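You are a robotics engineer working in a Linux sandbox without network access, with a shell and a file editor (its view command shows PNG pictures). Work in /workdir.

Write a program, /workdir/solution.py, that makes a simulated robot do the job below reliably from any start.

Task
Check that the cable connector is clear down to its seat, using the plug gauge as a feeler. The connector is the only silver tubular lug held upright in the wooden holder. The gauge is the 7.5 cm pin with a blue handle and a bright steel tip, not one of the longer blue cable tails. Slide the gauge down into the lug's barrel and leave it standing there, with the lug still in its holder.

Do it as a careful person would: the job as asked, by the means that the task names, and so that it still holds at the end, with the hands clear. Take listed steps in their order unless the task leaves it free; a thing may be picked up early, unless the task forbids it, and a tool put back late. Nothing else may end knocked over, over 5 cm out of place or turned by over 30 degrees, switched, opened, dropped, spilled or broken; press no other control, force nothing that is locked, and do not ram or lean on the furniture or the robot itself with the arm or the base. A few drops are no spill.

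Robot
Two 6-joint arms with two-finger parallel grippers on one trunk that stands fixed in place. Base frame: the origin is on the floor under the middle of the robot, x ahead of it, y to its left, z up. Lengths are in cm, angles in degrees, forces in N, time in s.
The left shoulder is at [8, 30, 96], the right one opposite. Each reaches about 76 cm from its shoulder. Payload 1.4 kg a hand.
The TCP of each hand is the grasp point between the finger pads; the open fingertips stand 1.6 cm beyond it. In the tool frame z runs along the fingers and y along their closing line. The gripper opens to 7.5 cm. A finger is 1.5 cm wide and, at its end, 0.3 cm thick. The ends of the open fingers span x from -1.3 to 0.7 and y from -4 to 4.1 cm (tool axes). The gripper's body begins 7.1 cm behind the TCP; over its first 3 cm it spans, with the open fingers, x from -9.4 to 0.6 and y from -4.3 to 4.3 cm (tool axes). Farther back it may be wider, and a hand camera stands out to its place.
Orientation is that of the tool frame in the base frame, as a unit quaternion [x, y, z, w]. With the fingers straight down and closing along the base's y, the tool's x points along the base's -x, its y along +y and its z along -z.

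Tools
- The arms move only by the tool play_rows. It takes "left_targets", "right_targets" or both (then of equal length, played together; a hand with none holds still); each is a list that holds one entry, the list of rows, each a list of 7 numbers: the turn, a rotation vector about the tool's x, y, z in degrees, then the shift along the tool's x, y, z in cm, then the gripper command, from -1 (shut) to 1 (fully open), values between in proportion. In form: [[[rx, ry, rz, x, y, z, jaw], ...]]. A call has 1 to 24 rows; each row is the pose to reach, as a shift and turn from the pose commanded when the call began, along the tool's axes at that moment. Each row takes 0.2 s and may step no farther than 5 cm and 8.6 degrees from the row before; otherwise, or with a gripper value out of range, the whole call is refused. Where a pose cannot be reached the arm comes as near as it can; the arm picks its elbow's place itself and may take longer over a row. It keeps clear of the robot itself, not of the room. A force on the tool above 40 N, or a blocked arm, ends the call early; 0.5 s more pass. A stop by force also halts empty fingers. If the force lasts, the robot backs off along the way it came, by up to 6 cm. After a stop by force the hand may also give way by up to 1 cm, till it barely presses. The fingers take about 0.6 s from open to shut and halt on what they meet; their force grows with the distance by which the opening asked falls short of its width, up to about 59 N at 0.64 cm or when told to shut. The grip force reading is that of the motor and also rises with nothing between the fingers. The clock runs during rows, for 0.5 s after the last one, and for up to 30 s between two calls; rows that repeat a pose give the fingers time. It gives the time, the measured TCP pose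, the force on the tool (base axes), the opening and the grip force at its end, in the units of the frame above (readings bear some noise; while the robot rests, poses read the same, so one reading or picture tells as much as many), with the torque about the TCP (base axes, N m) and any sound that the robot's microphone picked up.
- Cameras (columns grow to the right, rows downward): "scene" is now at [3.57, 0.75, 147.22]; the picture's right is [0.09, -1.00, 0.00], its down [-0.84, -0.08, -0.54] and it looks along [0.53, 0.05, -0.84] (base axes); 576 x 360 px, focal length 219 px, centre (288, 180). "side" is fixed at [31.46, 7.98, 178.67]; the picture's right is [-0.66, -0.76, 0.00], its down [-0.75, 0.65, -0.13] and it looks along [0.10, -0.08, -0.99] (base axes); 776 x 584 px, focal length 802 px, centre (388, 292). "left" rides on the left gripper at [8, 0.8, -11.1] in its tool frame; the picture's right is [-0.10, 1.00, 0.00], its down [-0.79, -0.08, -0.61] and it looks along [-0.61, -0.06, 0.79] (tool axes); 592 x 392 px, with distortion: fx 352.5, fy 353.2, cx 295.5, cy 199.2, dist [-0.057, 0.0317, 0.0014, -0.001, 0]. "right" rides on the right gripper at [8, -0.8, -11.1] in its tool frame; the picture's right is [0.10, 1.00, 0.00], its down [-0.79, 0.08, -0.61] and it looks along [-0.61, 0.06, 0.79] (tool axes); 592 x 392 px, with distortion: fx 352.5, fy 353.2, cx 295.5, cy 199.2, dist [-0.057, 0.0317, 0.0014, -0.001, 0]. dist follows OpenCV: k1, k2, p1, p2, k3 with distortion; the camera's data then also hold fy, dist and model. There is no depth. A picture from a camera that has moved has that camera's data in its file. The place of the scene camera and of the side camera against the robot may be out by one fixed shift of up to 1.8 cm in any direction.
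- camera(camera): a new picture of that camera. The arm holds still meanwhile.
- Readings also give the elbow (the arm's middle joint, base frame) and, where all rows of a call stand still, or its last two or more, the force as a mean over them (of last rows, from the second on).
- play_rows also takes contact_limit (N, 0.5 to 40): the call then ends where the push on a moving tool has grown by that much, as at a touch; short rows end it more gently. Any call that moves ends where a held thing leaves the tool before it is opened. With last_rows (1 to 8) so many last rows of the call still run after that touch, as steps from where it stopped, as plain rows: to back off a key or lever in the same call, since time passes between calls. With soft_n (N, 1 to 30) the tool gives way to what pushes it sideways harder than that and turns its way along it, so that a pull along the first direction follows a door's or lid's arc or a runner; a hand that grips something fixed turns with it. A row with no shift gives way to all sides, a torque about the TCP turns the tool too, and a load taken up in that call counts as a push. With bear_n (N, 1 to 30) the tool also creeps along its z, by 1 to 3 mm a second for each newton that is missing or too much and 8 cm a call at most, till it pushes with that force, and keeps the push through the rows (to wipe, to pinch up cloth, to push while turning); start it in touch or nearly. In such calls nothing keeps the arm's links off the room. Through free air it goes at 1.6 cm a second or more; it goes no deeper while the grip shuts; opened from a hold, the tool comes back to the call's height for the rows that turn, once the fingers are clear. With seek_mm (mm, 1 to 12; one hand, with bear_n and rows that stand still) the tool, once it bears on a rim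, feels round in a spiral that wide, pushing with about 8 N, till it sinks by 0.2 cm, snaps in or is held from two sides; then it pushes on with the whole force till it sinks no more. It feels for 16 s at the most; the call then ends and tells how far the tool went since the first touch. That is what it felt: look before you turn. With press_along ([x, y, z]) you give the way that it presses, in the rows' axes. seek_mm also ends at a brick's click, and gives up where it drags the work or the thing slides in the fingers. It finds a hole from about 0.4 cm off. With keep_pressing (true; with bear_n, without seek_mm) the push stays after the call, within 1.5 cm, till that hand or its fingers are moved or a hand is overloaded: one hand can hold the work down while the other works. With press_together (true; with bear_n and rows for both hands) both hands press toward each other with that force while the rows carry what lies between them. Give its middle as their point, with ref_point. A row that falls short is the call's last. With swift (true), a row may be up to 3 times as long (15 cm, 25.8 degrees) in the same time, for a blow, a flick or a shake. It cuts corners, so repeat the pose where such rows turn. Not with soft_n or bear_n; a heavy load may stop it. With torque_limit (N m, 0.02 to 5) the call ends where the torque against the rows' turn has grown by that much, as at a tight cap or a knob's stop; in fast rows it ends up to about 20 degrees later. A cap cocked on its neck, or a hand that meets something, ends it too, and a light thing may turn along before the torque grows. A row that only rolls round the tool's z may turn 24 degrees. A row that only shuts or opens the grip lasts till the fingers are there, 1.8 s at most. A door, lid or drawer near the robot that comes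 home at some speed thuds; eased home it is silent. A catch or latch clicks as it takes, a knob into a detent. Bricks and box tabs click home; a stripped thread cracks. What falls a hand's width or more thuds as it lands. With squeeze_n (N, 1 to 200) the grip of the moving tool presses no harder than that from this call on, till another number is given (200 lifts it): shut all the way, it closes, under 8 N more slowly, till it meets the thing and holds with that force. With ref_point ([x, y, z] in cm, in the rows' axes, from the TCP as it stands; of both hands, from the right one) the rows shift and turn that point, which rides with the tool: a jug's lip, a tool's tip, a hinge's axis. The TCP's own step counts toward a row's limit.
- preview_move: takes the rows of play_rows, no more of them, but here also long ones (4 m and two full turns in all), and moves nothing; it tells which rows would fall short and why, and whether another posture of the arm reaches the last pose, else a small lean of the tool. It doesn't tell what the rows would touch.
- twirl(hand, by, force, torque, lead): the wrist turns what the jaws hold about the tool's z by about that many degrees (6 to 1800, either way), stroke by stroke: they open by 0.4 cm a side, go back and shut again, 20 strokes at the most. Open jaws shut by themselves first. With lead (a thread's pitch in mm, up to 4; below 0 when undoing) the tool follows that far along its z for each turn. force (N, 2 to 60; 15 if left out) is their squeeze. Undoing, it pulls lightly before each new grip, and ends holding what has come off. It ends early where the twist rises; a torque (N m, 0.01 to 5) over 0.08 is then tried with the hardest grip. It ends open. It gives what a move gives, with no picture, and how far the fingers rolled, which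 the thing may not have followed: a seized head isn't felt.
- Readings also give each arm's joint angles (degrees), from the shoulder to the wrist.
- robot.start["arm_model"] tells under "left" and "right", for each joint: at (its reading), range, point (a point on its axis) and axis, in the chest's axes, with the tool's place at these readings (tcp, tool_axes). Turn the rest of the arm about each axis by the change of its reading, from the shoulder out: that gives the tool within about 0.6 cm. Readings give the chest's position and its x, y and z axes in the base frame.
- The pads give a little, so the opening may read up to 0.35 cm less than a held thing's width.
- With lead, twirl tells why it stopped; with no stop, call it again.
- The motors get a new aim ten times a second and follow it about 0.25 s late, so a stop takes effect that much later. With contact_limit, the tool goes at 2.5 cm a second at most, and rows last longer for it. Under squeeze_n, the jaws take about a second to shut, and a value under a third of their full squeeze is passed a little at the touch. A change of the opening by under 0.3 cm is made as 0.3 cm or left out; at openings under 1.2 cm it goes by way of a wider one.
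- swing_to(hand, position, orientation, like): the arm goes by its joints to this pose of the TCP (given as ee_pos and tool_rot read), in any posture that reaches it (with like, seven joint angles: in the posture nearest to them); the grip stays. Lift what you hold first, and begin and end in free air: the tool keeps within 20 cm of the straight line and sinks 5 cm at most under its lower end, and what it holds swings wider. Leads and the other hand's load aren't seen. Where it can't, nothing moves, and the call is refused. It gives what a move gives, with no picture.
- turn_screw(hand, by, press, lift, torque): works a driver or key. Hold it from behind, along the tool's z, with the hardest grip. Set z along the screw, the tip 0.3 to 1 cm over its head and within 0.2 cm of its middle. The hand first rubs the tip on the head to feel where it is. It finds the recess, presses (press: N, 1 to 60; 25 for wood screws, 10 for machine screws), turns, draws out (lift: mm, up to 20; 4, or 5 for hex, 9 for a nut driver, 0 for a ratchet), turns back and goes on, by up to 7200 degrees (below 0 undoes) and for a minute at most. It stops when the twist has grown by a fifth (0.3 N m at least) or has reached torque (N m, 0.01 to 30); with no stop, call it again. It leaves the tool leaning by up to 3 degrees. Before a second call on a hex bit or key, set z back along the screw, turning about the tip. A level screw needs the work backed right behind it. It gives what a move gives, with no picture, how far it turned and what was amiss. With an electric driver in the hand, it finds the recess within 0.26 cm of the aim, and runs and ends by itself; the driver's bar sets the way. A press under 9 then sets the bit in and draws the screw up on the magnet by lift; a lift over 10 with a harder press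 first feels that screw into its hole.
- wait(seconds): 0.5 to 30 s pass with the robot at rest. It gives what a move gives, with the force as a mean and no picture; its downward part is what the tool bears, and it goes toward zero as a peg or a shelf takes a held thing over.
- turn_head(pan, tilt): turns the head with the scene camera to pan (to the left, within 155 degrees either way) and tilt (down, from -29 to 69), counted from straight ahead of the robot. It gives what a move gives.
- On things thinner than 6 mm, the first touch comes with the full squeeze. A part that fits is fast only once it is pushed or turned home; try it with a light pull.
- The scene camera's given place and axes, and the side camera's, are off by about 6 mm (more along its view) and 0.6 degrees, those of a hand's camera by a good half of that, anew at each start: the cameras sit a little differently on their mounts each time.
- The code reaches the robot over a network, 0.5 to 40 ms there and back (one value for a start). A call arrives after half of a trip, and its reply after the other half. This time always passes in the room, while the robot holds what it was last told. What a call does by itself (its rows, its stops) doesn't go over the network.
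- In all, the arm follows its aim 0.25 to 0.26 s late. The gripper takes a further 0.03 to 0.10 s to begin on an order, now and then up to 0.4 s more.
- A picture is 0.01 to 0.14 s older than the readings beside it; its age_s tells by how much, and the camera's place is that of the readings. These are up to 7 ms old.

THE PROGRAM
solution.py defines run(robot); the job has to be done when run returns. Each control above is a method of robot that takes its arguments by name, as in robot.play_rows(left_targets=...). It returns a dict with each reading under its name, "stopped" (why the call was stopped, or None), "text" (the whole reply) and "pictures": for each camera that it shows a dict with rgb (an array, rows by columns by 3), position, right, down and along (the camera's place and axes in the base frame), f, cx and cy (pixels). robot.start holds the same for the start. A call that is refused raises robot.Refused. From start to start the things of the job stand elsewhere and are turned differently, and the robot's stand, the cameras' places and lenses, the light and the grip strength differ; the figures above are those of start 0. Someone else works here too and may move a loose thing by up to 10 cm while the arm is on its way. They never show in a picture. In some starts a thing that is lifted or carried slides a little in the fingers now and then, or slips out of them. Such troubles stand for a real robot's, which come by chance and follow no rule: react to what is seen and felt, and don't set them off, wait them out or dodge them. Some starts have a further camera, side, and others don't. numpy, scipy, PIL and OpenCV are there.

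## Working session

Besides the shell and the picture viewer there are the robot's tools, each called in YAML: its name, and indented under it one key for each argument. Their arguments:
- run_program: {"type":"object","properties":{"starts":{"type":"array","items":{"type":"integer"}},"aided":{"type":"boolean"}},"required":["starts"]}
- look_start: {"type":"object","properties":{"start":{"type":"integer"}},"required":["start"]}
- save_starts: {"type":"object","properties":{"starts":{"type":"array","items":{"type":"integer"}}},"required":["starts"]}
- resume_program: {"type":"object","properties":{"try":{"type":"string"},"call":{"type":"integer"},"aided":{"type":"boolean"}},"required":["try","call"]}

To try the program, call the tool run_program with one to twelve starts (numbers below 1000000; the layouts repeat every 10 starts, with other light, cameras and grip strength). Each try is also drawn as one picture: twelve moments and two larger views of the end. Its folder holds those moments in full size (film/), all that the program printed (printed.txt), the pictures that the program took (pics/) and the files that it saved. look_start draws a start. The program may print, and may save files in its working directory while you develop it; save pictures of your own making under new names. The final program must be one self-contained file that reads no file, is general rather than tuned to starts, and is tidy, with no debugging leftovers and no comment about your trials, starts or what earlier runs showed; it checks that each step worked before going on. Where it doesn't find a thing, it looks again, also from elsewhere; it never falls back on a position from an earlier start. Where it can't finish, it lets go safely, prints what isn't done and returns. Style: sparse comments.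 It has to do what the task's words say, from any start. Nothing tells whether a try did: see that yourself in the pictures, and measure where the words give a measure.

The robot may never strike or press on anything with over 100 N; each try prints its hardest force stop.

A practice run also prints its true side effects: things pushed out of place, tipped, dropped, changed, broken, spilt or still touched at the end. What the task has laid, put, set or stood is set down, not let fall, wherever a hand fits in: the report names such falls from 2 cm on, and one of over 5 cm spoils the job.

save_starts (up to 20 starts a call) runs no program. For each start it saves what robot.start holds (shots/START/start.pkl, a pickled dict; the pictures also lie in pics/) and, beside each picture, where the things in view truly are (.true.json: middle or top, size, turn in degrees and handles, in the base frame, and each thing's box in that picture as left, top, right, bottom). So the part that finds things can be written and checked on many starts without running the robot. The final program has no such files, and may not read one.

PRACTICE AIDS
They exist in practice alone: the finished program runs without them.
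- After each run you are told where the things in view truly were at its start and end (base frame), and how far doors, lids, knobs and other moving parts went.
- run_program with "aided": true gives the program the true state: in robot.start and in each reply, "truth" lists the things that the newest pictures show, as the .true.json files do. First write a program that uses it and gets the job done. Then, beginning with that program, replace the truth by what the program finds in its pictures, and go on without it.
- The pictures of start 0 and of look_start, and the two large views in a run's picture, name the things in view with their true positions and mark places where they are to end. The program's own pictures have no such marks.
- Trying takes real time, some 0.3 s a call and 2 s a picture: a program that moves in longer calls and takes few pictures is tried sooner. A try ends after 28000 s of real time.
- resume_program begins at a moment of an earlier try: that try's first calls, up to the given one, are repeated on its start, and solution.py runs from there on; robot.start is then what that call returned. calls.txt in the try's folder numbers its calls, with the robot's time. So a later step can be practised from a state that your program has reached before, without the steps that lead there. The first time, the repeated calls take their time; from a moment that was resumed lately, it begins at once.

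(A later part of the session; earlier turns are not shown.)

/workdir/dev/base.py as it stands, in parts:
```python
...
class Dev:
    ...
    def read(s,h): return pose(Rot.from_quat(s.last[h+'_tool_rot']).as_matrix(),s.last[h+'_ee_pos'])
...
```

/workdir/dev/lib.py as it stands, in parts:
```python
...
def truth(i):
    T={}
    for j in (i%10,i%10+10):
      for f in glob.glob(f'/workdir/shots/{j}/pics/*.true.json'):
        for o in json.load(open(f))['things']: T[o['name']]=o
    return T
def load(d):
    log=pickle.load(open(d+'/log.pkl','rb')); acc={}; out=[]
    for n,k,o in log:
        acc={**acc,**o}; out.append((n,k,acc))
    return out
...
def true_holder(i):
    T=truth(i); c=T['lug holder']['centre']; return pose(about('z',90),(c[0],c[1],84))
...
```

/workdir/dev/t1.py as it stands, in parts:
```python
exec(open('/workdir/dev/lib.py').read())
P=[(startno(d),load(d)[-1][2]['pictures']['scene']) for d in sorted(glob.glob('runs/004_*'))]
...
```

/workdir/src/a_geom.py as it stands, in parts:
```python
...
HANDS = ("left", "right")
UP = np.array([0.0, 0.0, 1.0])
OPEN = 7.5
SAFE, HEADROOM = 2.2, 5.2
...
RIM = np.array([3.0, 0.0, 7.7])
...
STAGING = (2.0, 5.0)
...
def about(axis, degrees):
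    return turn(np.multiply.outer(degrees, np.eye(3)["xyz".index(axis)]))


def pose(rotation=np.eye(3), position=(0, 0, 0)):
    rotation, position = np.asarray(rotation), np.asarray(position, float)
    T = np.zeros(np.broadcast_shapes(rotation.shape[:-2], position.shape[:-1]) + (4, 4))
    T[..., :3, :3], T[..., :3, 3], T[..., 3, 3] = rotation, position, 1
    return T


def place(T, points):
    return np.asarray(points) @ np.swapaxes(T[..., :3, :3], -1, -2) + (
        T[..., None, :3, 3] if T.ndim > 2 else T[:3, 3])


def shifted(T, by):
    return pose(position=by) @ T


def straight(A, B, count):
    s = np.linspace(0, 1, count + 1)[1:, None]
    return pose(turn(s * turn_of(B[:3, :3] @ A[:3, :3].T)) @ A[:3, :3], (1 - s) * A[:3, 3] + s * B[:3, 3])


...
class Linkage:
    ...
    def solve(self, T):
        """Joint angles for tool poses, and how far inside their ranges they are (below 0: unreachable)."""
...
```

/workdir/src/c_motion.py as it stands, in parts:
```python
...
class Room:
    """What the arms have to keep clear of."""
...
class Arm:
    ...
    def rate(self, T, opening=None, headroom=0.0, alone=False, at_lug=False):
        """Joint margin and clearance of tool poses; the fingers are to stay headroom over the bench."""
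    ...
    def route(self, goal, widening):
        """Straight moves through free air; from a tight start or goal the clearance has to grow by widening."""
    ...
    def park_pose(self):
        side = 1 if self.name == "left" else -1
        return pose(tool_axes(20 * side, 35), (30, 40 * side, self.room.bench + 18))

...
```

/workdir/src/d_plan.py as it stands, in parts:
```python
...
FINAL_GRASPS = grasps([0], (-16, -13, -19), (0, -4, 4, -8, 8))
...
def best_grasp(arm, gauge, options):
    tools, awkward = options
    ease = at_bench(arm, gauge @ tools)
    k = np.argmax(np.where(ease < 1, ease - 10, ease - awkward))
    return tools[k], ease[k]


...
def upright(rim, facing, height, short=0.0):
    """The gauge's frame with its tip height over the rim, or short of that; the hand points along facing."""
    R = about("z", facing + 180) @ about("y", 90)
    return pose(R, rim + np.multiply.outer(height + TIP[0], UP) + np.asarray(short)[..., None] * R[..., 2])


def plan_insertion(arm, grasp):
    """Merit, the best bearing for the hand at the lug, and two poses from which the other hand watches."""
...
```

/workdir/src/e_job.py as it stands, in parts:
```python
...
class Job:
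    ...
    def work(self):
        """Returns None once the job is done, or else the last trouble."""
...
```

```bash
cd /workdir; cat src/e_job.py; cat dev/build.sh dev/wrap.py dev/e4.py dev/lib.py
```

```text
# ---------------------------------------------------------------- the job

class Watch:
    """The free hand's camera, looking at the lug from two sides. What it finds is in the holder's frame."""

    def __init__(self, arm, posts):
        self.arm, self.posts, self.rim = arm, list(posts), RIM

    def sight(self):
        arm, post = self.arm, self.posts[0]
        if np.linalg.norm(post - arm.aim) > 0.1:
            arm.travel(post, OPEN)
        view = arm.look()
        camera = fit_holder(view, arm.room.holder, 75)
        if camera is None:
            raise Trouble("the holder is not where it was")
        off = holder_seen(arm, view, camera, arm.room.holder) - arm.room.holder[:3, 3]
        note('    watch off',off)  #D
        if np.linalg.norm(off) > 3.2:
            raise Trouble("the holder has been moved")
        return view, camera

    def sights(self):
        first = self.sight()
        self.posts.reverse()
        return [first, self.sight()]

    def gauge(self, guess, with_rim=False):
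        sights = self.sights()
        if with_rim:
            pixels, contrasts = zip(*(find_mouth(*sight, self.rim) for sight in sights))
            rim = triangulate(sights, pixels, self.rim)
            note('   rim',rim,np.array(contrasts))  #D
            if max(contrasts) < 0.3:
                raise Trouble("the lug's mouth is not seen")
            if min(contrasts) > 0.3 and np.all(np.abs(rim - RIM) < (0.7, 0.7, 0.3)):
                self.rim = rim
        gauge = track_gauge(sights, guess)
        if gauge is None:
            raise Trouble("the gauge is not seen at the lug")
        note('   tip',place(gauge,TIP)-self.rim,'lean',np.degrees(gauge[:2,0]),'tool',self.arm.other.pose[:3,3])  #D
        return gauge

    def seated(self, gauge):
        """Whether the pin passes through the mouth and reaches down to the seat."""
        depth = (self.rim - place(gauge, TIP))[2]
        miss = np.linalg.norm(np.cross(self.rim - gauge[:3, 3], gauge[:3, 0]))
        return depth > BORE_DEPTH - 0.4 and miss < BARREL_RADIUS and gauge[2, 0] < -0.94


def holder_seen(arm, view, camera, holder):
    """The holder's place as the arm reckons it; the fingers' reading is truer than the camera's direction."""
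    tcp = arm.pose[:3, 3]
    return tcp - holder[:3, :3] @ place(camera @ np.linalg.inv(view.pose), tcp)


class Job:
    def __init__(self, robot):
        self.robot, self.room = robot, Room()
        readings = dict(robot.start)
        self.arms = left, right = [Arm(robot, name, readings, self.room) for name in HANDS]
        left.other, right.other = right, left
        self.bench_map, self.handles, self.scene_shift = None, [], np.zeros(3)
        self.haven = self.watch = None

    @property
    def carrier(self):
        return next((arm for arm in self.arms if arm.grasp is not None), None)

    def clear_view(self):
        for arm in self.arms:
            arm.line(pose(tool_axes(0, 10), arm.pose[:3, 3] + [-5, 0, 6]), 2)
            arm.line(arm.park_pose(), 3)

    def overview(self):
        """Finds the things roughly with the head camera."""
        for arm in self.arms:
            arm.park()
        for pan, tilt in ((0, 55), (22, 50), (-22, 50), (0, 42)):
            self.robot.turn_head(pan=pan, tilt=tilt)
            view = View(self.robot.camera(camera="scene")["pictures"]["scene"])
            view.pose = shifted(view.pose, self.scene_shift)
            holder, self.handles = spot_holder(view, self.room.bench), spot_handles(view, self.room.bench)
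            note('  overview',None if holder is None else (holder[:3,3],bearing(holder[:3,0])),*self.handles)  #D
            if holder is not None:
                self.room.holder = holder
                if self.carrier is None:
                    self.bench_map = BenchMap(view, self.room.bench)
                    self.room.crimper = spot_crimper(view, self.room.bench, self.bench_map.yaw)
                if self.carrier or self.handles:
                    return
        raise Trouble("the holder or the gauge is not in view")

    def close_looks(self, points, dip):
        """Pictures of the points from the free hands, the best place first and then one of the other hand's."""
        plans = [(merit - 100 * i, arm, tool) for arm in self.arms if arm.grasp is None
                 for i, (merit, tool) in enumerate(plan_looks(arm, points, dip))]
        for _, arm, tool in sorted(plans, key=lambda plan: -plan[0]):
            arm.other.park()
            if comfort(*arm.rate(tool, OPEN)) > 0.9:
                arm.travel(tool, OPEN)
                yield arm, arm.look()

    def survey_holder(self):
        """Finds at which end of the holder the lug stands, and what the head camera's places are out by."""
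        rough, found = self.room.holder, []
        for arm, view in self.close_looks(place(rough, CORNERS), 42):
            camera = fit_holder(view, rough)
            if camera is None:
                continue
            contrasts = [find_mouth(view, camera, RIM * (end, 1, 1))[1] for end in (1, -1)]
            found.append((*holder_seen(arm, view, camera, rough), *contrasts))
            note('   survey',arm.name,np.array(found[-1]))  #D
            *middle, here, there = np.mean(found, 0)
            if len(found) > 1 and abs(here - there) > 0.3:
                break
        if not found or abs(here - there) < 0.3:
            raise Trouble("no upright lug is seen on the holder")
        if abs(middle[2] - self.room.bench) > 1.6:
            self.room.bench = middle[2]
        self.room.holder = pose(rough[:3, :3] @ about("z", 180.0 * (there > here)), (*middle[:2], self.room.bench))
        shift = self.room.holder[:3, 3] - rough[:3, 3]
        if self.carrier is None and np.linalg.norm(shift) < 4.5:
            self.scene_shift = self.scene_shift + shift * (1, 1, 0)
            self.handles = [handle + shift for handle in self.handles]
            self.bench_map.cells += shift
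            if self.room.crimper is not None:
                self.room.crimper = shifted(self.room.crimper, shift)

    def locate_gauge(self):
        for rough in self.handles[:3]:
            for tried, (_, view) in enumerate(self.close_looks(rough + ring(4, 6), 55)):
                gauge = find_gauge(view, self.room.bench, rough, 12)
                if gauge is not None:
                    middle = np.r_[gauge[:2, 3], self.room.bench + HANDLE_RADIUS]
                    return pose(gauge[:3, :3], (middle + rough) / 2 if np.linalg.norm(middle - rough) < 3.5 else middle)
                if tried == 2:
                    break
        raise Trouble("the gauge is not found")

    def pick(self, arm, gauge, options):
        """Takes the gauge by its handle. If it lies so that the chosen grasp won't do, returns how it lies."""
        grasp, bench = best_grasp(arm, gauge, options)[0], self.room.bench
        arm.other.park()
        arm.travel(shifted(gauge @ grasp, HOVER * UP), PICK_OPENING)
        for _ in range(4):
            gauge = find_gauge(arm.look(), bench, gauge[:3, 3], 7)
            if gauge is None:
                raise Trouble("the gauge is not under the hand")
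            note('   hover sees',gauge[:3,3],bearing(gauge[:3,0]),'tool',arm.pose[:3,3])  #D
            higher = np.clip(gauge[2, 3] - HANDLE_RADIUS - bench, -0.7, 1)
            gauge[2, 3] = bench + HANDLE_RADIUS
            tool = gauge @ grasp
            off, twist = np.linalg.norm((tool - arm.pose)[:2, 3]), np.linalg.norm(turn_of(tool[:3, :3] @ arm.pose[:3, :3].T))
            if at_bench(arm, tool) < min(0.5, best_grasp(arm, gauge, options)[1] - 0.1) or twist > 25 or off > 4:
                return gauge
            if off < 0.5 and twist < 3.5:
                break
            arm.settle(shifted(tool, (higher + HOVER - 0.4) * UP), 0.3, 2)
        arm.settle(shifted(tool, (higher + 1.7) * UP), 0.2, 2)
        if not arm.sink(tool[:3, 3], 3.5):
            raise Trouble("the fingers did not come down on the bench")
        arm.line(shifted(arm.aim, 0.4 * UP))
        arm.grip(1.8)
        arm.grip(0)
        arm.grasp = grasp
        note('   width',arm.readings[arm.name+'_grip_width'],'z',arm.pose[2,3])  #D
        if not arm.holding:
            raise Trouble("the fingers missed the handle")
        arm.draw_back((HOVER + 1) * UP)
        self.haven = arm.aim
        arm.look()  #D
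        return None

    def set_down(self, arm, inserter):
        plan = plan_set_down(arm, inserter, *self.bench_map.spots(3.5, self.haven[:3, 3], self.room.holder))
        if plan is None:
            raise Trouble("there is no good place to lay the gauge down")
        gauge, grasp = plan
        arm.other.park()
        self.lay(arm, gauge @ grasp)
        return gauge

    def lay(self, arm, tool):
        arm.travel(shifted(tool, HOVER * UP))
        arm.settle(shifted(tool, 2 * UP), 0.5, 1)
        if not arm.sink(tool[:3, 3], 4):
            raise Trouble("the gauge did not come down on the bench")
        arm.line(shifted(arm.aim, 0.4 * UP))
        self.let_go(arm, PICK_OPENING, (HOVER + 1) * UP)

    @staticmethod
    def let_go(arm, opening, way):
        arm.grasp = None
        arm.grip(opening)
        arm.draw_back(way)

    def take_gauge(self):
        """Gets the gauge into the hand that is to insert it, laying it down another way round if need be."""
        merits = {arm: plan_insertion(arm, FINAL_GRASPS[0][0])[0] for arm in self.arms}
        able = sorted((arm for arm in self.arms if merits[arm] > max(merits.values()) - 1), key=merits.get, reverse=True)
        if not able:
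            raise Trouble("there is no room for a hand at the lug")
        gauge = self.locate_gauge()
        for _ in range(7):
            direct = {arm: best_grasp(arm, gauge, FINAL_GRASPS)[1] for arm in able}
            arm = max(direct, key=direct.get)
            note('  gauge',gauge[:3,3],bearing(gauge[:3,0]),{a.name:round(v,2) for a,v in direct.items()})  #D
            if direct[arm] > 0.9:
                gauge = self.pick(arm, gauge, FINAL_GRASPS)
                if gauge is None:
                    return
                continue
            ease = {arm: best_grasp(arm, gauge, ANY_GRASPS)[1] for arm in self.arms}
            arm = max(ease, key=ease.get)
            if ease[arm] < 0.3:
                raise Trouble("the gauge lies where no hand can take it")
            gauge = self.pick(arm, gauge, ANY_GRASPS)
            if gauge is None:
                gauge = self.set_down(arm, arm if arm in able else able[0])
        raise Trouble("the gauge could not be taken the right way round")

    def insert(self, arm):
        _, facing, posts = plan_insertion(arm, arm.grasp)
        if facing is None:
            raise Trouble("there is no room for the hand at the lug")
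        holder, watch = self.room.holder, Watch(arm.other, posts)
        stance = upright(place(holder, RIM), facing, *STAGING) @ arm.grasp
        arm.other.park()
        arm.travel(stance)
        self.watch = watch
        gauge = watch.gauge(np.linalg.inv(holder) @ arm.pose @ np.linalg.inv(arm.grasp), with_rim=True)
        for _ in range(14):
            before, off = arm.pose, place(gauge, TIP) - watch.rim
            focus = place(np.linalg.inv(arm.grasp), TIP)
            tip, wide = place(before, focus), np.linalg.norm(off[:2])
            lean = holder[:3, :3] @ np.degrees(np.cross(gauge[:3, 0], -UP))
            rim = tip - holder[:3, :3] @ off
            if watch.seated(gauge):
                self.let_go(arm, RELEASE_OPENING, -5.5 * heading(bearing(before[:3, 2])))
                if not watch.seated(watch.gauge(gauge)):
                    raise Trouble("the gauge did not stay in the barrel")
                return
            if off[2] < 0.25 and wide < 2:
                arm.settle(shifted(before, (1.6 - off[2]) * UP), 0.3, 2, focus)
            elif wide < 0.13 and off[2] < 1.4 and np.linalg.norm(lean) < 2.5:
                arm.sink(rim, off[2] + BORE_DEPTH + 0.8, focus)
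            else:
                target = rim + UP * (1.4 if wide > 0.8 else 0.8)
                if wide > 2 and off[2] < 1.2:
                    target[:2] = (tip + (rim - tip) * (1 - 2 / wide))[:2]
                goal = pose(turn(lean), target) @ shifted(before, -tip)
                if np.linalg.norm(turn_of(goal[:3, :3] @ stance[:3, :3].T)) > 20 or arm.linkage.solve(goal)[1] < 0:
                    raise BadGrasp("the gauge sits askew in the fingers")
                arm.settle(goal, 0.08, 4, focus)
            guess = np.linalg.inv(holder) @ arm.pose @ np.linalg.inv(before) @ holder @ gauge
            gauge = watch.gauge(guess, with_rim=place(guess, TIP)[2] > RIM[2] + 1)
        raise Trouble("the pin did not go down into the barrel")

    def recover(self, trouble):
        """Brings the hands to where they can begin again; tells whether the gauge stands in the lug anyway."""
        watch, arm = self.watch, self.carrier
        self.watch = None
        if arm is not None:
            tip = place(arm.pose @ np.linalg.inv(arm.grasp), TIP) - place(self.room.holder, RIM)
            at_lug = watch is not None and np.linalg.norm(tip[:2]) < 3.5
            back = -5.5 * heading(bearing(arm.pose[:3, 2]))
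            if not arm.holding:
                self.let_go(arm, PICK_OPENING, back if at_lug else (tip[2] < -5) * (HOVER + 1) * UP)
            elif at_lug:
                arm.draw_back(max(2.5 - tip[2], 0.5) * UP)
                arm.draw_back(back)
        for hand in self.arms:
            if hand.pose[2, 3] < self.room.bench + 3:
                hand.draw_back((HOVER + 1) * UP)
        if self.carrier is not None:
            arm.other.park()
            if isinstance(trouble, BadGrasp):
                self.set_down(arm, arm)
            else:
                arm.travel(self.haven)
        elif watch is not None:
            gauge = track_gauge(watch.sights(), upright(watch.rim, 0, -BORE_DEPTH), 25)
            return gauge is not None and watch.seated(gauge)
        return False

    def work(self):
        """Returns None once the job is done, or else the last trouble."""
        self.clear_view()
        trouble = None
        for _ in range(ATTEMPTS):
            try:
                if trouble is not None and self.recover(trouble):
                    return None
                self.overview()
                self.survey_holder()
                if self.carrier is None:
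                    self.take_gauge()
                self.insert(self.carrier)
                return None
            except Trouble as error:
                trouble = error
                note('TROUBLE',error)  #D
        return trouble

    def finish(self, trouble):
        if trouble is not None and self.carrier is not None:
            self.recover(trouble)
        if self.carrier is not None:
            self.lay(self.carrier, shifted(self.haven, -(HOVER + 1) * UP))
        for arm in sorted(self.arms, key=lambda arm: arm.opening < OPEN):
            arm.park()


def run(robot):
    job = Job(robot)
    trouble = job.work()
    if trouble is None:
        print("The gauge stands in the lug's barrel, down at the seat.")
    else:
        print(f"Not done: the gauge is not in the lug's barrel ({trouble}).")
    try:
        job.finish(trouble)
    except Trouble as error:
        print(f"Not done: the hands are not back at rest ({error}).")
cd /workdir
if [ "$1" = final ]; then cat src/*.py | grep -v '  #D$' | cat -s | python -c "
import sys,re
s=sys.stdin.read()
s=re.sub(r'\n+(?=(def |class |# -----))',r'\n\n\n',s)
s=re.sub(r'(# -----[^\n]*)\n\n\n',r'\1\n\n',s)
open('solution.py','w').write(s)"
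else cat src/*.py dev/wrap.py dev/e4.py > solution.py; fi
python -c "import ast;ast.parse(open('solution.py').read())"


import pickle, time as _time
np.set_printoptions(precision=2, suppress=True, linewidth=170)
class Rec:
    def __init__(s, r): s.r=r; s.start=r.start; s.Refused=r.Refused; s.log=[('start',{},r.start)]
    def __getattr__(s, n):
        def f(**k):
            o=getattr(s.r,n)(**k); s.log.append((n,k,o)); return o
        return f
    def save(s): pickle.dump(s.log,open('log.pkl','wb'))
_run=run
def run(robot):
    robot=Rec(robot)
    try: _run(robot)
    finally:
        robot.save(); open('notes.txt','w').write('\n'.join(NOTES)+'\n')
        print([n for n in NOTES if n.startswith('TROUBLE')])
import glob,pickle,sys,json
for f in sorted(glob.glob('/workdir/src/*.py')): exec(compile(open(f).read(),f,'exec'))
sys.path.insert(0,'/workdir/dev'); from mont import mont
np.set_printoptions(precision=2, suppress=True, linewidth=170)
def truth(i):
    T={}
    for j in (i%10,i%10+10):
      for f in glob.glob(f'/workdir/shots/{j}/pics/*.true.json'):
        for o in json.load(open(f))['things']: T[o['name']]=o
    return T
def load(d):
    log=pickle.load(open(d+'/log.pkl','rb')); acc={}; out=[]
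    for n,k,o in log:
        acc={**acc,**o}; out.append((n,k,acc))
    return out
def startno(d): return int(d.rstrip('/').split('start')[-1])
def true_holder(i):
    T=truth(i); c=T['lug holder']['centre']; return pose(about('z',90),(c[0],c[1],84))
def crop(v,centre,half,sc,layers=()):
    x0,y0=int(centre[0]-half[0]),int(centre[1]-half[1])
    im=np.clip(v.raw[...,::-1].astype(float)*1.4,0,255).astype(np.uint8)
    M=np.array([[sc,0,-x0*sc+(sc-1)/2],[0,sc,-y0*sc+(sc-1)/2]],float)
    out=cv2.warpAffine(im,M,(int(2*half[0]*sc),int(2*half[1]*sc)),flags=cv2.INTER_CUBIC)
    for pts,col in layers:
        for p in np.reshape(pts,(-1,2)):
            q=M@[p[0],p[1],1]; cv2.circle(out,(int(q[0]*16),int(q[1]*16)),14,col,-1,cv2.LINE_AA,4)
    return np.ascontiguousarray(out[::-1,::-1])
def mkview(p):
    v=View(p); v.raw=p['rgb']; return v
def circle(c,r,n=24):
    a=np.linspace(0,2*np.pi,n,endpoint=False); return np.array(c)+r*np.stack([np.cos(a),np.sin(a),0*a],-1)
def toolpose(o,c): return pose(Rotation.from_quat(o[c+'_tool_rot']).as_matrix(),o[c+'_ee_pos'])
def aims(L,hand):
    """(aim, reading, reply) after each play_rows of that hand"""
    aim=toolpose(L[0][2],hand); out=[]
    for n,k,o in L:
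        if n=='play_rows' and hand+'_targets' in k:
            r=np.array(k[hand+'_targets'][0][-1]); aim=aim@pose(turn(r[:3]),r[3:6])
            if o['stopped']: aim=toolpose(o,hand)
            out.append((aim,toolpose(o,hand),o))
    return out
note=print
```

```bash
cd /workdir; ls runs/007_start5 runs/007_start5/film runs/007_start5/pics | head -100; cat runs/007_start5/calls.txt | head -130 | cut -c1-150
```

```text
runs/007_start5:
calls.txt
film
film.png
log.pkl
notes.txt
pics
printed.txt
solution.py

runs/007_start5/film:
00_0s.png
01_21s.png
02_46s.png
03_64s.png
04_90s.png
05_95s.png
06_102s.png
07_108s.png
08_115s.png
09_120s.png
10_126s.png
11_146s.png

runs/007_start5/pics:
000_left.json
000_left.png
000_right.json
000_right.png
000_scene.json
000_scene.png
000_side.json
000_side.png
007_scene.json
007_scene.png
009_right.json
009_right.png
013_left.json
013_left.png
017_right.json
017_right.png
021_left.json
021_left.png
025_right.json
025_right.png
027_right.json
027_right.png
044_right.json
044_right.png
063_right.json
063_right.png
066_right.json
066_right.png
082_right.json
082_right.png
086_scene.json
086_scene.png
088_scene.json
088_scene.png
090_scene.json
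090_scene.png
092_scene.json
092_scene.png
095_scene.json
095_scene.png
097_scene.json
097_scene.png
099_scene.json
099_scene.png
101_scene.json
101_scene.png
104_scene.json
104_scene.png
106_scene.json
106_scene.png
108_scene.json
108_scene.png
110_scene.json
110_scene.png
113_scene.json
113_scene.png
115_scene.json
115_scene.png
117_scene.json
117_scene.png
119_scene.json
119_scene.png
122_scene.json
122_scene.png
124_scene.json
124_scene.png
126_scene.json
126_scene.png
128_scene.json
128_scene.png
131_scene.json
131_scene.png
133_scene.json
133_scene.png
135_scene.json
1 1.4 s play_rows
2 2.9 s play_rows
3 4.3 s play_rows
4 5.8 s play_rows
5 7.2 s turn_head
6 7.2 s camera
7 9.8 s play_rows
8 9.8 s camera
9 12.4 s play_rows
10 16.2 s play_rows
11 16.2 s camera
12 20.8 s play_rows
13 24.0 s play_rows
14 24.0 s camera
15 27.3 s play_rows
16 31.8 s play_rows
17 31.9 s camera
18 36.1 s play_rows
19 40.2 s play_rows
20 40.2 s camera
21 41.1 s play_rows
22 41.1 s camera
23 41.9 s play_rows
24 42.7 s play_rows
25 43.4 s play_rows
26 44.1 s play_rows
27 44.9 s play_rows
28 45.6 s play_rows
29 46.4 s play_rows
30 47.1 s play_rows
31 47.9 s play_rows
32 48.6 s play_rows
33 50.0 s play_rows
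34 51.3 s play_rows
35 53.0 s play_rows
36 53.1 s camera
37 56.9 s play_rows
38 57.6 s play_rows
39 58.4 s play_rows
40 59.3 s play_rows
41 60.1 s play_rows
42 60.8 s play_rows
43 61.5 s play_rows
44 62.3 s play_rows
45 63.0 s play_rows
46 63.8 s play_rows
47 64.5 s play_rows
48 65.3 s play_rows
49 66.6 s play_rows
50 68.1 s play_rows
51 69.5 s play_rows
52 69.6 s camera
53 70.4 s play_rows
54 71.2 s play_rows
55 71.2 s camera
56 72.0 s play_rows
57 72.7 s play_rows
58 73.5 s play_rows
59 74.2 s play_rows
60 75.0 s play_rows
61 75.7 s play_rows
62 76.5 s play_rows
63 77.2 s play_rows
64 78.0 s play_rows
65 78.7 s play_rows
66 80.0 s play_rows
67 81.4 s play_rows
68 82.9 s play_rows
69 83.0 s camera
70 89.7 s play_rows
71 90.7 s turn_head
72 90.8 s camera
73 92.1 s turn_head
74 92.2 s camera
75 93.8 s turn_head
76 93.8 s camera
77 95.1 s turn_head
78 95.2 s camera
79 96.1 s play_rows
80 97.2 s turn_head
81 97.3 s camera
82 98.6 s turn_head
83 98.7 s camera
84 100.3 s turn_head
85 100.3 s camera
86 101.7 s turn_head
87 101.7 s camera
88 102.6 s play_rows
89 103.8 s turn_head
90 103.8 s camera
91 105.1 s turn_head
92 105.2 s camera
93 106.8 s turn_head
94 106.8 s camera
95 108.2 s turn_head
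96 108.2 s camera
97 109.1 s play_rows
98 110.3 s turn_head
99 110.3 s camera
100 111.7 s turn_head
101 111.7 s camera
102 113.3 s turn_head
103 113.4 s camera
104 114.7 s turn_head
105 114.8 s camera
106 115.6 s play_rows
107 116.8 s turn_head
108 116.8 s camera
109 118.2 s turn_head
110 118.2 s camera
111 119.8 s turn_head
112 119.9 s camera
113 121.2 s turn_head
114 121.3 s camera
115 122.2 s play_rows
116 123.3 s turn_head
117 123.4 s camera
118 124.7 s turn_head
119 124.8 s camera
120 126.4 s turn_head
121 126.4 s camera
122 127.8 s turn_head
123 127.8 s camera
124 128.7 s play_rows
125 129.5 s play_rows
126 130.4 s play_rows
127 131.2 s play_rows
128 131.9 s play_rows
129 132.7 s play_rows
130 133.4 s play_rows
```

View /workdir/runs/007_start5/film.png

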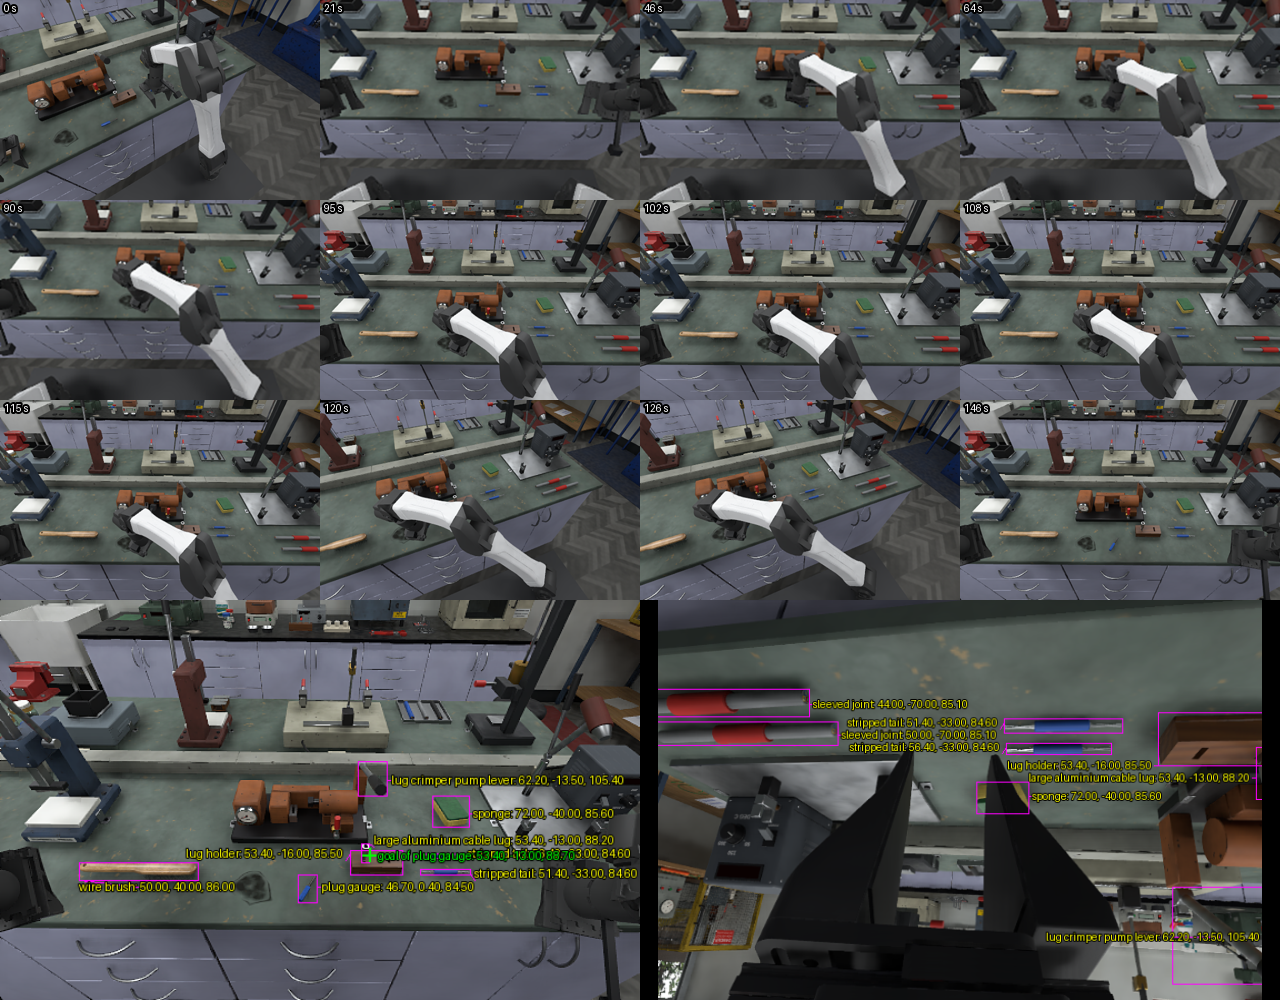

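View /workdir/runs/007_start3/film.png

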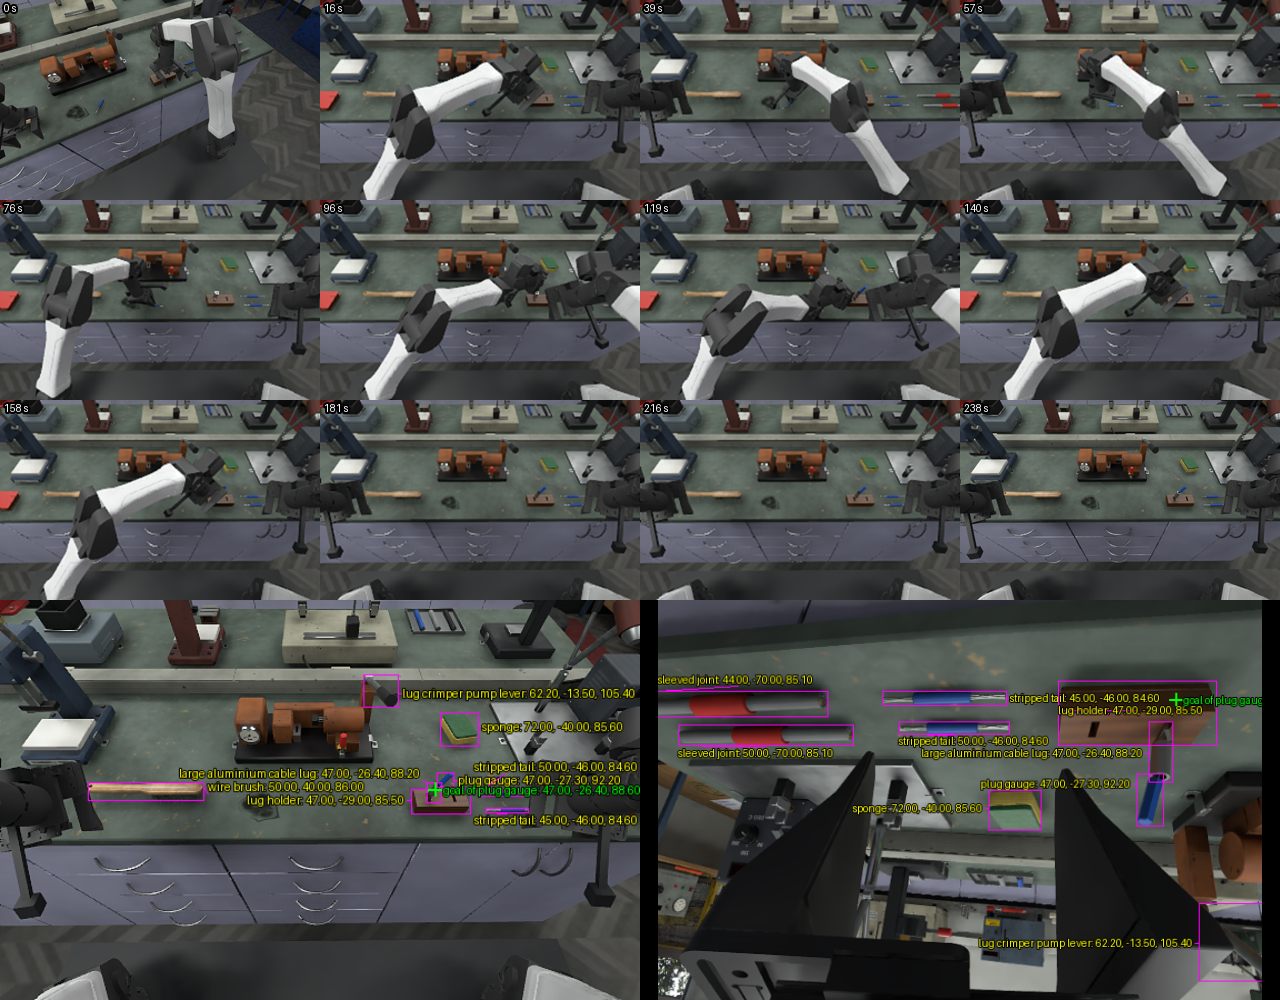

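```bash
cd /workdir; cat > dev/replay.py <<'E'
exec(open('/workdir/dev/lib.py').read())
class Stop(Exception): pass
class Replay:
    class Refused(Exception): pass
    def __init__(s,d,upto=10**9):
        s.log=pickle.load(open(d+'/log.pkl','rb')); s.start=s.log[0][2]; s.i=0; s.upto=upto
    def __getattr__(s,n):
        def f(**k):
            s.i+=1
            if s.i>s.upto or s.i>=len(s.log) or s.log[s.i][0]!=n: raise Stop(s.i,n)
            return s.log[s.i][2]
        return f
def replay(d,upto=10**9):
    r=Replay(d,upto); job=Job(r)
    try: job.work()
    except Stop as e: print('stopped',e)
    return job
E
cat > dev/t10.py <<'E'
exec(open('/workdir/dev/replay.py').read())
note=lambda *a:None
job=replay('runs/007_start5',69)
note=print
arm=job.carrier; room=job.room
_,facing,posts=plan_insertion(arm,arm.grasp)
stance=upright(place(room.holder,RIM),facing,*STAGING)@arm.grasp
print(arm.aim,stance,room.holder,room.crimper,sep='\n')
print(arm.linkage.solve(np.array([arm.aim,stance])), arm.linkage.low,arm.linkage.high)
p=straight(arm.aim,stance,20); m,g=arm.rate(p,headroom=HEADROOM); print(np.c_[p[:,:3,3],m,g,arm.linkage.solve(p)[0]])
pickle.dump((arm.aim,stance,arm.grasp,room.holder,room.crimper,room.bench,arm.readings),open('/tmp/route5.pkl','wb'))
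E
python dev/t10.py
```

```text
stopped (70, 'play_rows')
   insertion right 7.555556795393802 80.0 0.9324329949712411 [-80. -10.] [20. 20.] [32. 29.] [2.56 2.83] [6.7  0.72]
[[ 0.81 -0.54  0.23 45.05]
 [-0.51 -0.84 -0.16  2.13]
 [ 0.28  0.01 -0.96 90.89]
 [ 0.    0.    0.    1.  ]]
[[ -0.05  -0.98   0.17  52.75]
 [ -0.27   0.17   0.95 -19.21]
 [ -0.96   0.    -0.28  99.25]
 [  0.     0.     0.     1.  ]]
[[ -0.    -1.     0.    53.81]
 [  1.    -0.     0.   -16.24]
 [  0.     0.     1.    84.  ]
 [  0.     0.     0.     1.  ]]
[[ 1.    0.    0.   59.69]
 [ 0.    1.    0.   -6.68]
 [ 0.    0.    1.   84.  ]
 [ 0.    0.    0.    1.  ]]
(array([[ 49.48,  53.78, -43.24,  77.67, -16.11, -98.34],
       [ -4.85,  34.76, -15.12,  52.98,  73.21, -71.9 ]]), array([10.33, 14.79])) [-148.  -88.  -88.  -88.  -88. -118.] [173. 118.  85.  88.  88. 118.]
[[ 45.44   1.06  91.31  12.4    2.22  47.03  50.47 -39.42  75.27 -11.83 -97.93]
 [ 45.82  -0.    91.73  14.02   2.3   44.48  47.55 -36.19  73.24  -7.47 -97.49]
 [ 46.21  -1.07  92.14  15.4    2.37  41.82  44.96 -33.43  71.52  -3.04 -97.02]
 [ 46.59  -2.14  92.56  16.58   2.45  39.07  42.67 -31.06  70.07   1.46 -96.53]
 [ 46.98  -3.2   92.98  17.59   2.54  36.24  40.68 -29.04  68.84   6.03 -96.01]
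 [ 47.36  -4.27  93.4   18.46   2.65  33.34  38.97 -27.31  67.81  10.64 -95.45]
 [ 47.75  -5.34  93.82  19.19   2.76  30.39  37.54 -25.85  66.95  15.3  -94.85]
 [ 48.13  -6.4   94.24  19.8    1.56  27.41  36.37 -24.62  66.26  19.98 -94.2 ]
 [ 48.52  -7.47  94.65  20.31  -0.68  24.41  35.45 -23.61  65.69  24.68 -93.5 ]
 [ 48.9   -8.54  95.07  20.73  -2.45  21.41  34.77 -22.77  65.23  29.38 -92.74]
 [ 49.29  -9.6   95.49  21.06  -2.93  18.43  34.32 -22.1   64.86  34.06 -91.89]
 [ 49.67 -10.67  95.91  21.34  -1.74  15.49  34.07 -21.55  64.54  38.71 -90.94]
 [ 50.06 -11.74  96.33  21.56   0.19  12.61  34.   -21.1   64.22  43.31 -89.87]
 [ 50.44 -12.8   96.74  21.76  -1.21   9.81  34.09 -20.7   63.87  47.86 -88.64]
 [ 50.83 -13.87  97.16  21.96  -0.91   7.09  34.28 -20.31  63.4   52.33 -87.19]
 [ 51.21 -14.94  97.58  22.18   0.71   4.47  34.55 -19.87  62.72  56.73 -85.46]
 [ 51.6  -16.    98.    22.47   1.67   1.96  34.83 -19.29  61.68  61.03 -83.33]
 [ 51.98 -17.07  98.42  22.77   2.79  -0.44  35.04 -18.46  60.04  65.23 -80.62]
 [ 52.37 -18.14  98.84  18.7    3.53  -2.71  35.08 -17.17  57.39  69.3  -77.  ]
 [ 52.75 -19.21  99.25  14.79   4.31  -4.85  34.76 -15.12  52.98  73.21 -71.9 ]]
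```

```bash
cd /workdir; cat dev/t5.py; nproc; python - <<'E'
exec(open('/workdir/dev/lib.py').read())
for i in range(10):
    T=truth(i); print(i,{k:(np.round(v['centre'],1).tolist(),v.get('turn',v.get('yaw'))) for k,v in T.items() if k in('plug gauge','lug holder') or 'crimper' in k})
print(T['plug gauge'])
E
```

```text
exec(open('/workdir/dev/lib.py').read())
import time
for i in range(10):
    s=pickle.load(open(f'/workdir/shots/{i}/start.pkl','rb')); T=truth(i); room=Room()
    arms={h:Arm(None,h,s,room) for h in HANDS}; arms['left'].other,arms['right'].other=arms['right'],arms['left']
    room.holder=true_holder(i); room.crimper=pose(position=(*T['lug crimper release valve']['centre'][:2],84))
    g=T['plug gauge']; G=pose(about('z',g['yaw']),np.array(g['centre'])-1.8*heading(g['yaw']))
    print('layout',i); t=time.time()
    for a in arms.values(): plan_insertion(a,FINAL_GRASPS[0][0])
    print('  direct',[round(best_grasp(a,G,FINAL_GRASPS)[1],1) for a in arms.values()],'any',[round(best_grasp(a,G,ANY_GRASPS)[1],1) for a in arms.values()],round(time.time()-t,2))
2
0 {'plug gauge': ([47.6, 13.1, 84.5], -152.0), 'lug holder': ([52.0, -5.4, 85.5], -180.0), 'lug crimper pointer': ([68.0, 21.5, 91.5], None), 'lug crimper release valve': ([64.4, -1.5, 91.4], None), 'lug crimper pump lever': ([67.2, -8.5, 105.4], None), 'lug crimper die': ([73.0, 4.8, 92.1], None)}
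1 {'plug gauge': ([50.7, 19.9, 84.5], 94.0), 'lug crimper pointer': ([63.0, 26.5, 91.5], None), 'lug holder': ([47.0, 1.4, 85.5], -180.0), 'lug crimper release valve': ([59.4, 3.5, 91.4], None), 'lug crimper die': ([68.0, 9.8, 92.1], None), 'lug crimper pump lever': ([62.2, -3.5, 105.4], None)}
2 {'plug gauge': ([52.7, 20.2, 84.5], 128.0), 'lug crimper pointer': ([63.0, 26.5, 91.5], None), 'lug holder': ([47.0, 4.5, 85.5], -180.0), 'lug crimper release valve': ([59.4, 3.5, 91.4], None), 'lug crimper die': ([68.0, 9.8, 92.1], None), 'lug crimper pump lever': ([62.2, -3.5, 105.4], None)}
3 {'plug gauge': ([45.3, 3.7, 84.5], 137.0), 'lug holder': ([47.0, -29.0, 85.5], -180.0), 'lug crimper release valve': ([59.4, -6.5, 91.4], None), 'lug crimper pump lever': ([62.2, -13.5, 105.4], None), 'lug crimper die': ([68.0, -0.2, 92.1], None)}
4 {'plug gauge': ([48.9, -0.3, 84.5], -147.0), 'lug holder': ([52.0, -19.4, 85.5], -180.0), 'lug crimper pointer': ([68.0, 21.5, 91.5], None), 'lug crimper release valve': ([64.4, -1.5, 91.4], None), 'lug crimper pump lever': ([67.2, -8.5, 105.4], None), 'lug crimper die': ([73.0, 4.8, 92.1], None)}
5 {'plug gauge': ([44.4, -5.4, 84.5], -91.0), 'lug holder': ([53.4, -16.0, 85.5], -180.0), 'lug crimper pointer': ([63.0, 16.5, 91.5], None), 'lug crimper release valve': ([59.4, -6.5, 91.4], None), 'lug crimper pump lever': ([62.2, -13.5, 105.4], None), 'lug crimper die': ([68.0, -0.2, 92.1], None)}
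6 {'plug gauge': ([43.5, 5.8, 84.5], 101.0), 'lug holder': ([47.0, -17.8, 85.5], -180.0), 'lug crimper pointer': ([63.0, 21.5, 91.5], None), 'lug crimper release valve': ([59.4, -1.5, 91.4], None), 'lug crimper pump lever': ([62.2, -8.5, 105.4], None), 'lug crimper die': ([68.0, 4.8, 92.1], None)}
7 {'plug gauge': ([48.6, 15.5, 84.5], -26.0), 'lug holder': ([52.9, -11.0, 85.5], -180.0), 'lug crimper pointer': ([63.0, 21.5, 91.5], None), 'lug crimper release valve': ([59.4, -1.5, 91.4], None), 'lug crimper pump lever': ([62.2, -8.5, 105.4], None), 'lug crimper die': ([68.0, 4.8, 92.1], None)}
8 {'plug gauge': ([41.6, 21.5, 84.5], -73.0), 'lug crimper pointer': ([63.0, 21.5, 91.5], None), 'lug holder': ([47.0, -0.5, 85.5], -180.0), 'lug crimper release valve': ([59.4, -1.5, 91.4], None), 'lug crimper pump lever': ([62.2, -8.5, 105.4], None), 'lug crimper die': ([68.0, 4.8, 92.1], None)}
9 {'plug gauge': ([62.8, 4.4, 84.5], -176.0), 'lug holder': ([62.0, -8.1, 85.5], -180.0), 'lug crimper pointer': ([78.0, 16.5, 91.5], None), 'lug crimper release valve': ([74.4, -6.5, 91.4], None), 'lug crimper pump lever': ([77.2, -13.5, 105.4], None)}
{'name': 'plug gauge', 'centre': [62.8, 4.4, 84.5], 'size': [7.5, 1.2, 1.1], 'yaw': -176.0, 'tilt': 0, 'foot_top_z': [84.0, 85.1], 'box': [1, 361, 59, 402]}
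```

```bash
cd /workdir; cat > dev/t11.py <<'E'
exec(open('/workdir/dev/lib.py').read())
import time
note=lambda *a:None
rng=np.random.default_rng(1)
class Fake: pass
def setpose(a,T):
    a.readings[a.name+'_tool_rot']=Rotation.from_matrix(T[:3,:3]).as_quat(); a.readings[a.name+'_ee_pos']=T[:3,3].copy(); a.aim=T
def tr(a,goal,label):
    t=time.time(); 
    for k,w in enumerate((0.35,0.12,0.03)):
        c=a.route(goal,w)
        if c: break
    t=time.time()-t
    L=None if not c else sum(np.linalg.norm((x-y)[:3,3]) for x,y in zip(c,c[1:]))
    res.append((label,k if c else 9,t,len(c) if c else 0,L/np.linalg.norm((a.aim-goal)[:3,3]) if c else 0))
    setpose(a,goal)
for i in map(int,sys.argv[1:]):
    res=[]
    s=dict(pickle.load(open(f'/workdir/shots/{i}/start.pkl','rb'))); T=truth(i); room=Room()
    arms={h:Arm(None,h,s,room) for h in HANDS}; arms['left'].other,arms['right'].other=arms['right'],arms['left']
    room.crimper=pose(position=(*T['lug crimper release valve']['centre'][:2],84))
    g=T['plug gauge']
    for rep in range(3):
      room.holder=shifted(true_holder(i),np.r_[rng.normal(size=2)*0.6,0])
      for a in arms.values():
        m,facing,posts=plan_insertion(a,FINAL_GRASPS[0][0])
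        if facing is None: continue
        n=0
        for _ in range(60):
            G=pose(about('z',rng.uniform(0,360)),np.array(g['centre'])+np.r_[rng.uniform(-8,8,2),0])
            grasp,e=best_grasp(a,G,FINAL_GRASPS)
            if e<0.9: continue
            for b in arms.values(): setpose(b,b.park_pose()); b.grasp=None; b.opening=OPEN
            a.opening=3; tr(a,shifted(G@grasp,3*UP),'pick')
            setpose(a,shifted(G@grasp,4*UP)); a.grasp=grasp; a.opening=0
            tr(a,upright(place(room.holder,RIM),facing,*STAGING)@grasp,'carry')
            tr(a.other,posts[0],'post'); tr(a.other,posts[1],'post2')
            a.grasp=None; a.opening=4; setpose(a,upright(place(room.holder,RIM),facing,-3,5.5)@grasp); tr(a,a.park_pose(),'home')
            n+=1
            if n==2: break
    for lab in ('pick','carry','post','post2','home'):
        R=np.array([r[1:] for r in res if r[0]==lab])
        print(i,lab,R[:,0].astype(int),'t %.1f max %.1f'%(R[:,1].mean(),R[:,1].max()),'nodes %.1f len %.2f max %.2f'%(R[:,2].mean(),R[:,3].mean(),R[:,3].max()))
E
export OMP_NUM_THREADS=1; (python dev/t11.py 5 3 0 > /tmp/a.txt & python dev/t11.py 7 6 9 >/tmp/b.txt; wait); cat /tmp/a.txt /tmp/b.txt
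```

```text
5 pick [0 0 0 0 0 0 0 0] t 0.1 max 0.2 nodes 2.8 len 1.02 max 1.05
5 carry [0 0 0 0 0 0 0 0] t 0.2 max 1.3 nodes 2.6 len 1.26 max 2.73
5 post [0 0 0 0 0 0 0 0] t 0.1 max 0.1 nodes 2.0 len 1.00 max 1.00
5 post2 [0 0 0 0 0 0 0 0] t 0.1 max 0.1 nodes 2.0 len 1.00 max 1.00
5 home [0 0 0 0 0 0 0 0] t 0.1 max 0.1 nodes 2.4 len 1.01 max 1.02
3 pick [0 0 0 0 0 0 0 0 0 0 0 0] t 0.3 max 1.5 nodes 2.7 len 1.04 max 1.18
3 carry [0 0 0 9 0 0 0 0 0 0 0 0] t 0.8 max 6.2 nodes 2.8 len 0.97 max 1.16
3 post [0 0 0 0 0 0 0 0 0 0 0 0] t 0.1 max 0.1 nodes 2.0 len 1.00 max 1.00
3 post2 [0 0 0 0 0 0 0 0 0 0 0 0] t 0.1 max 0.1 nodes 2.0 len 1.00 max 1.00
3 home [0 0 0 0 0 0 0 0 0 0 0 0] t 0.1 max 0.1 nodes 2.4 len 1.01 max 1.01
0 pick [0 0 0 0 0 0 0 0 0 0 0] t 0.1 max 0.2 nodes 2.5 len 1.02 max 1.06
0 carry [0 0 0 0 0 0 0 0 0 0 0] t 0.1 max 0.2 nodes 2.8 len 1.06 max 1.15
0 post [0 0 0 0 0 0 0 0 0 0 0] t 0.1 max 0.1 nodes 2.0 len 1.00 max 1.00
0 post2 [0 0 0 0 0 0 0 0 0 0 0] t 0.1 max 0.1 nodes 2.0 len 1.00 max 1.00
0 home [0 0 0 0 0 0 0 0 0 0 0] t 0.1 max 0.1 nodes 2.0 len 1.00 max 1.00
7 pick [0 0 0 0 0 0 0 0] t 0.1 max 0.1 nodes 2.2 len 1.01 max 1.06
7 carry [0 0 0 0 0 0 0 0] t 0.2 max 0.6 nodes 2.9 len 1.05 max 1.09
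7 post [0 0 0 0 0 0 0 0] t 0.1 max 0.1 nodes 2.0 len 1.00 max 1.00
7 post2 [0 0 0 0 0 0 0 0] t 0.1 max 0.1 nodes 2.0 len 1.00 max 1.00
7 home [0 0 0 0 0 0 0 0] t 0.1 max 0.1 nodes 2.0 len 1.00 max 1.00
6 pick [0 0 0 0 0 0 0 0 0 0 0 0] t 0.2 max 0.8 nodes 2.6 len 1.03 max 1.16
6 carry [0 0 2 9 0 0 0 0 0 0 9 0] t 1.7 max 7.1 nodes 2.7 len 0.94 max 1.44
6 post [0 0 0 0 0 0 0 0 0 0 0 0] t 0.1 max 0.1 nodes 2.0 len 1.00 max 1.00
6 post2 [0 0 0 0 0 0 0 0 0 0 0 0] t 0.1 max 0.1 nodes 2.0 len 1.00 max 1.00
6 home [0 0 0 0 0 0 0 0 0 0 0 0] t 0.1 max 0.1 nodes 2.0 len 1.00 max 1.00
9 pick [0 0 0 0] t 0.1 max 0.1 nodes 3.0 len 1.02 max 1.02
9 carry [0 0 0 0] t 0.1 max 0.2 nodes 3.0 len 1.15 max 1.29
9 post [0 0 0 0] t 0.1 max 0.1 nodes 2.0 len 1.00 max 1.00
9 post2 [0 0 0 0] t 0.1 max 0.1 nodes 2.0 len 1.00 max 1.00
9 home [0 0 0 0] t 0.1 max 0.1 nodes 2.0 len 1.00 max 1.00
```

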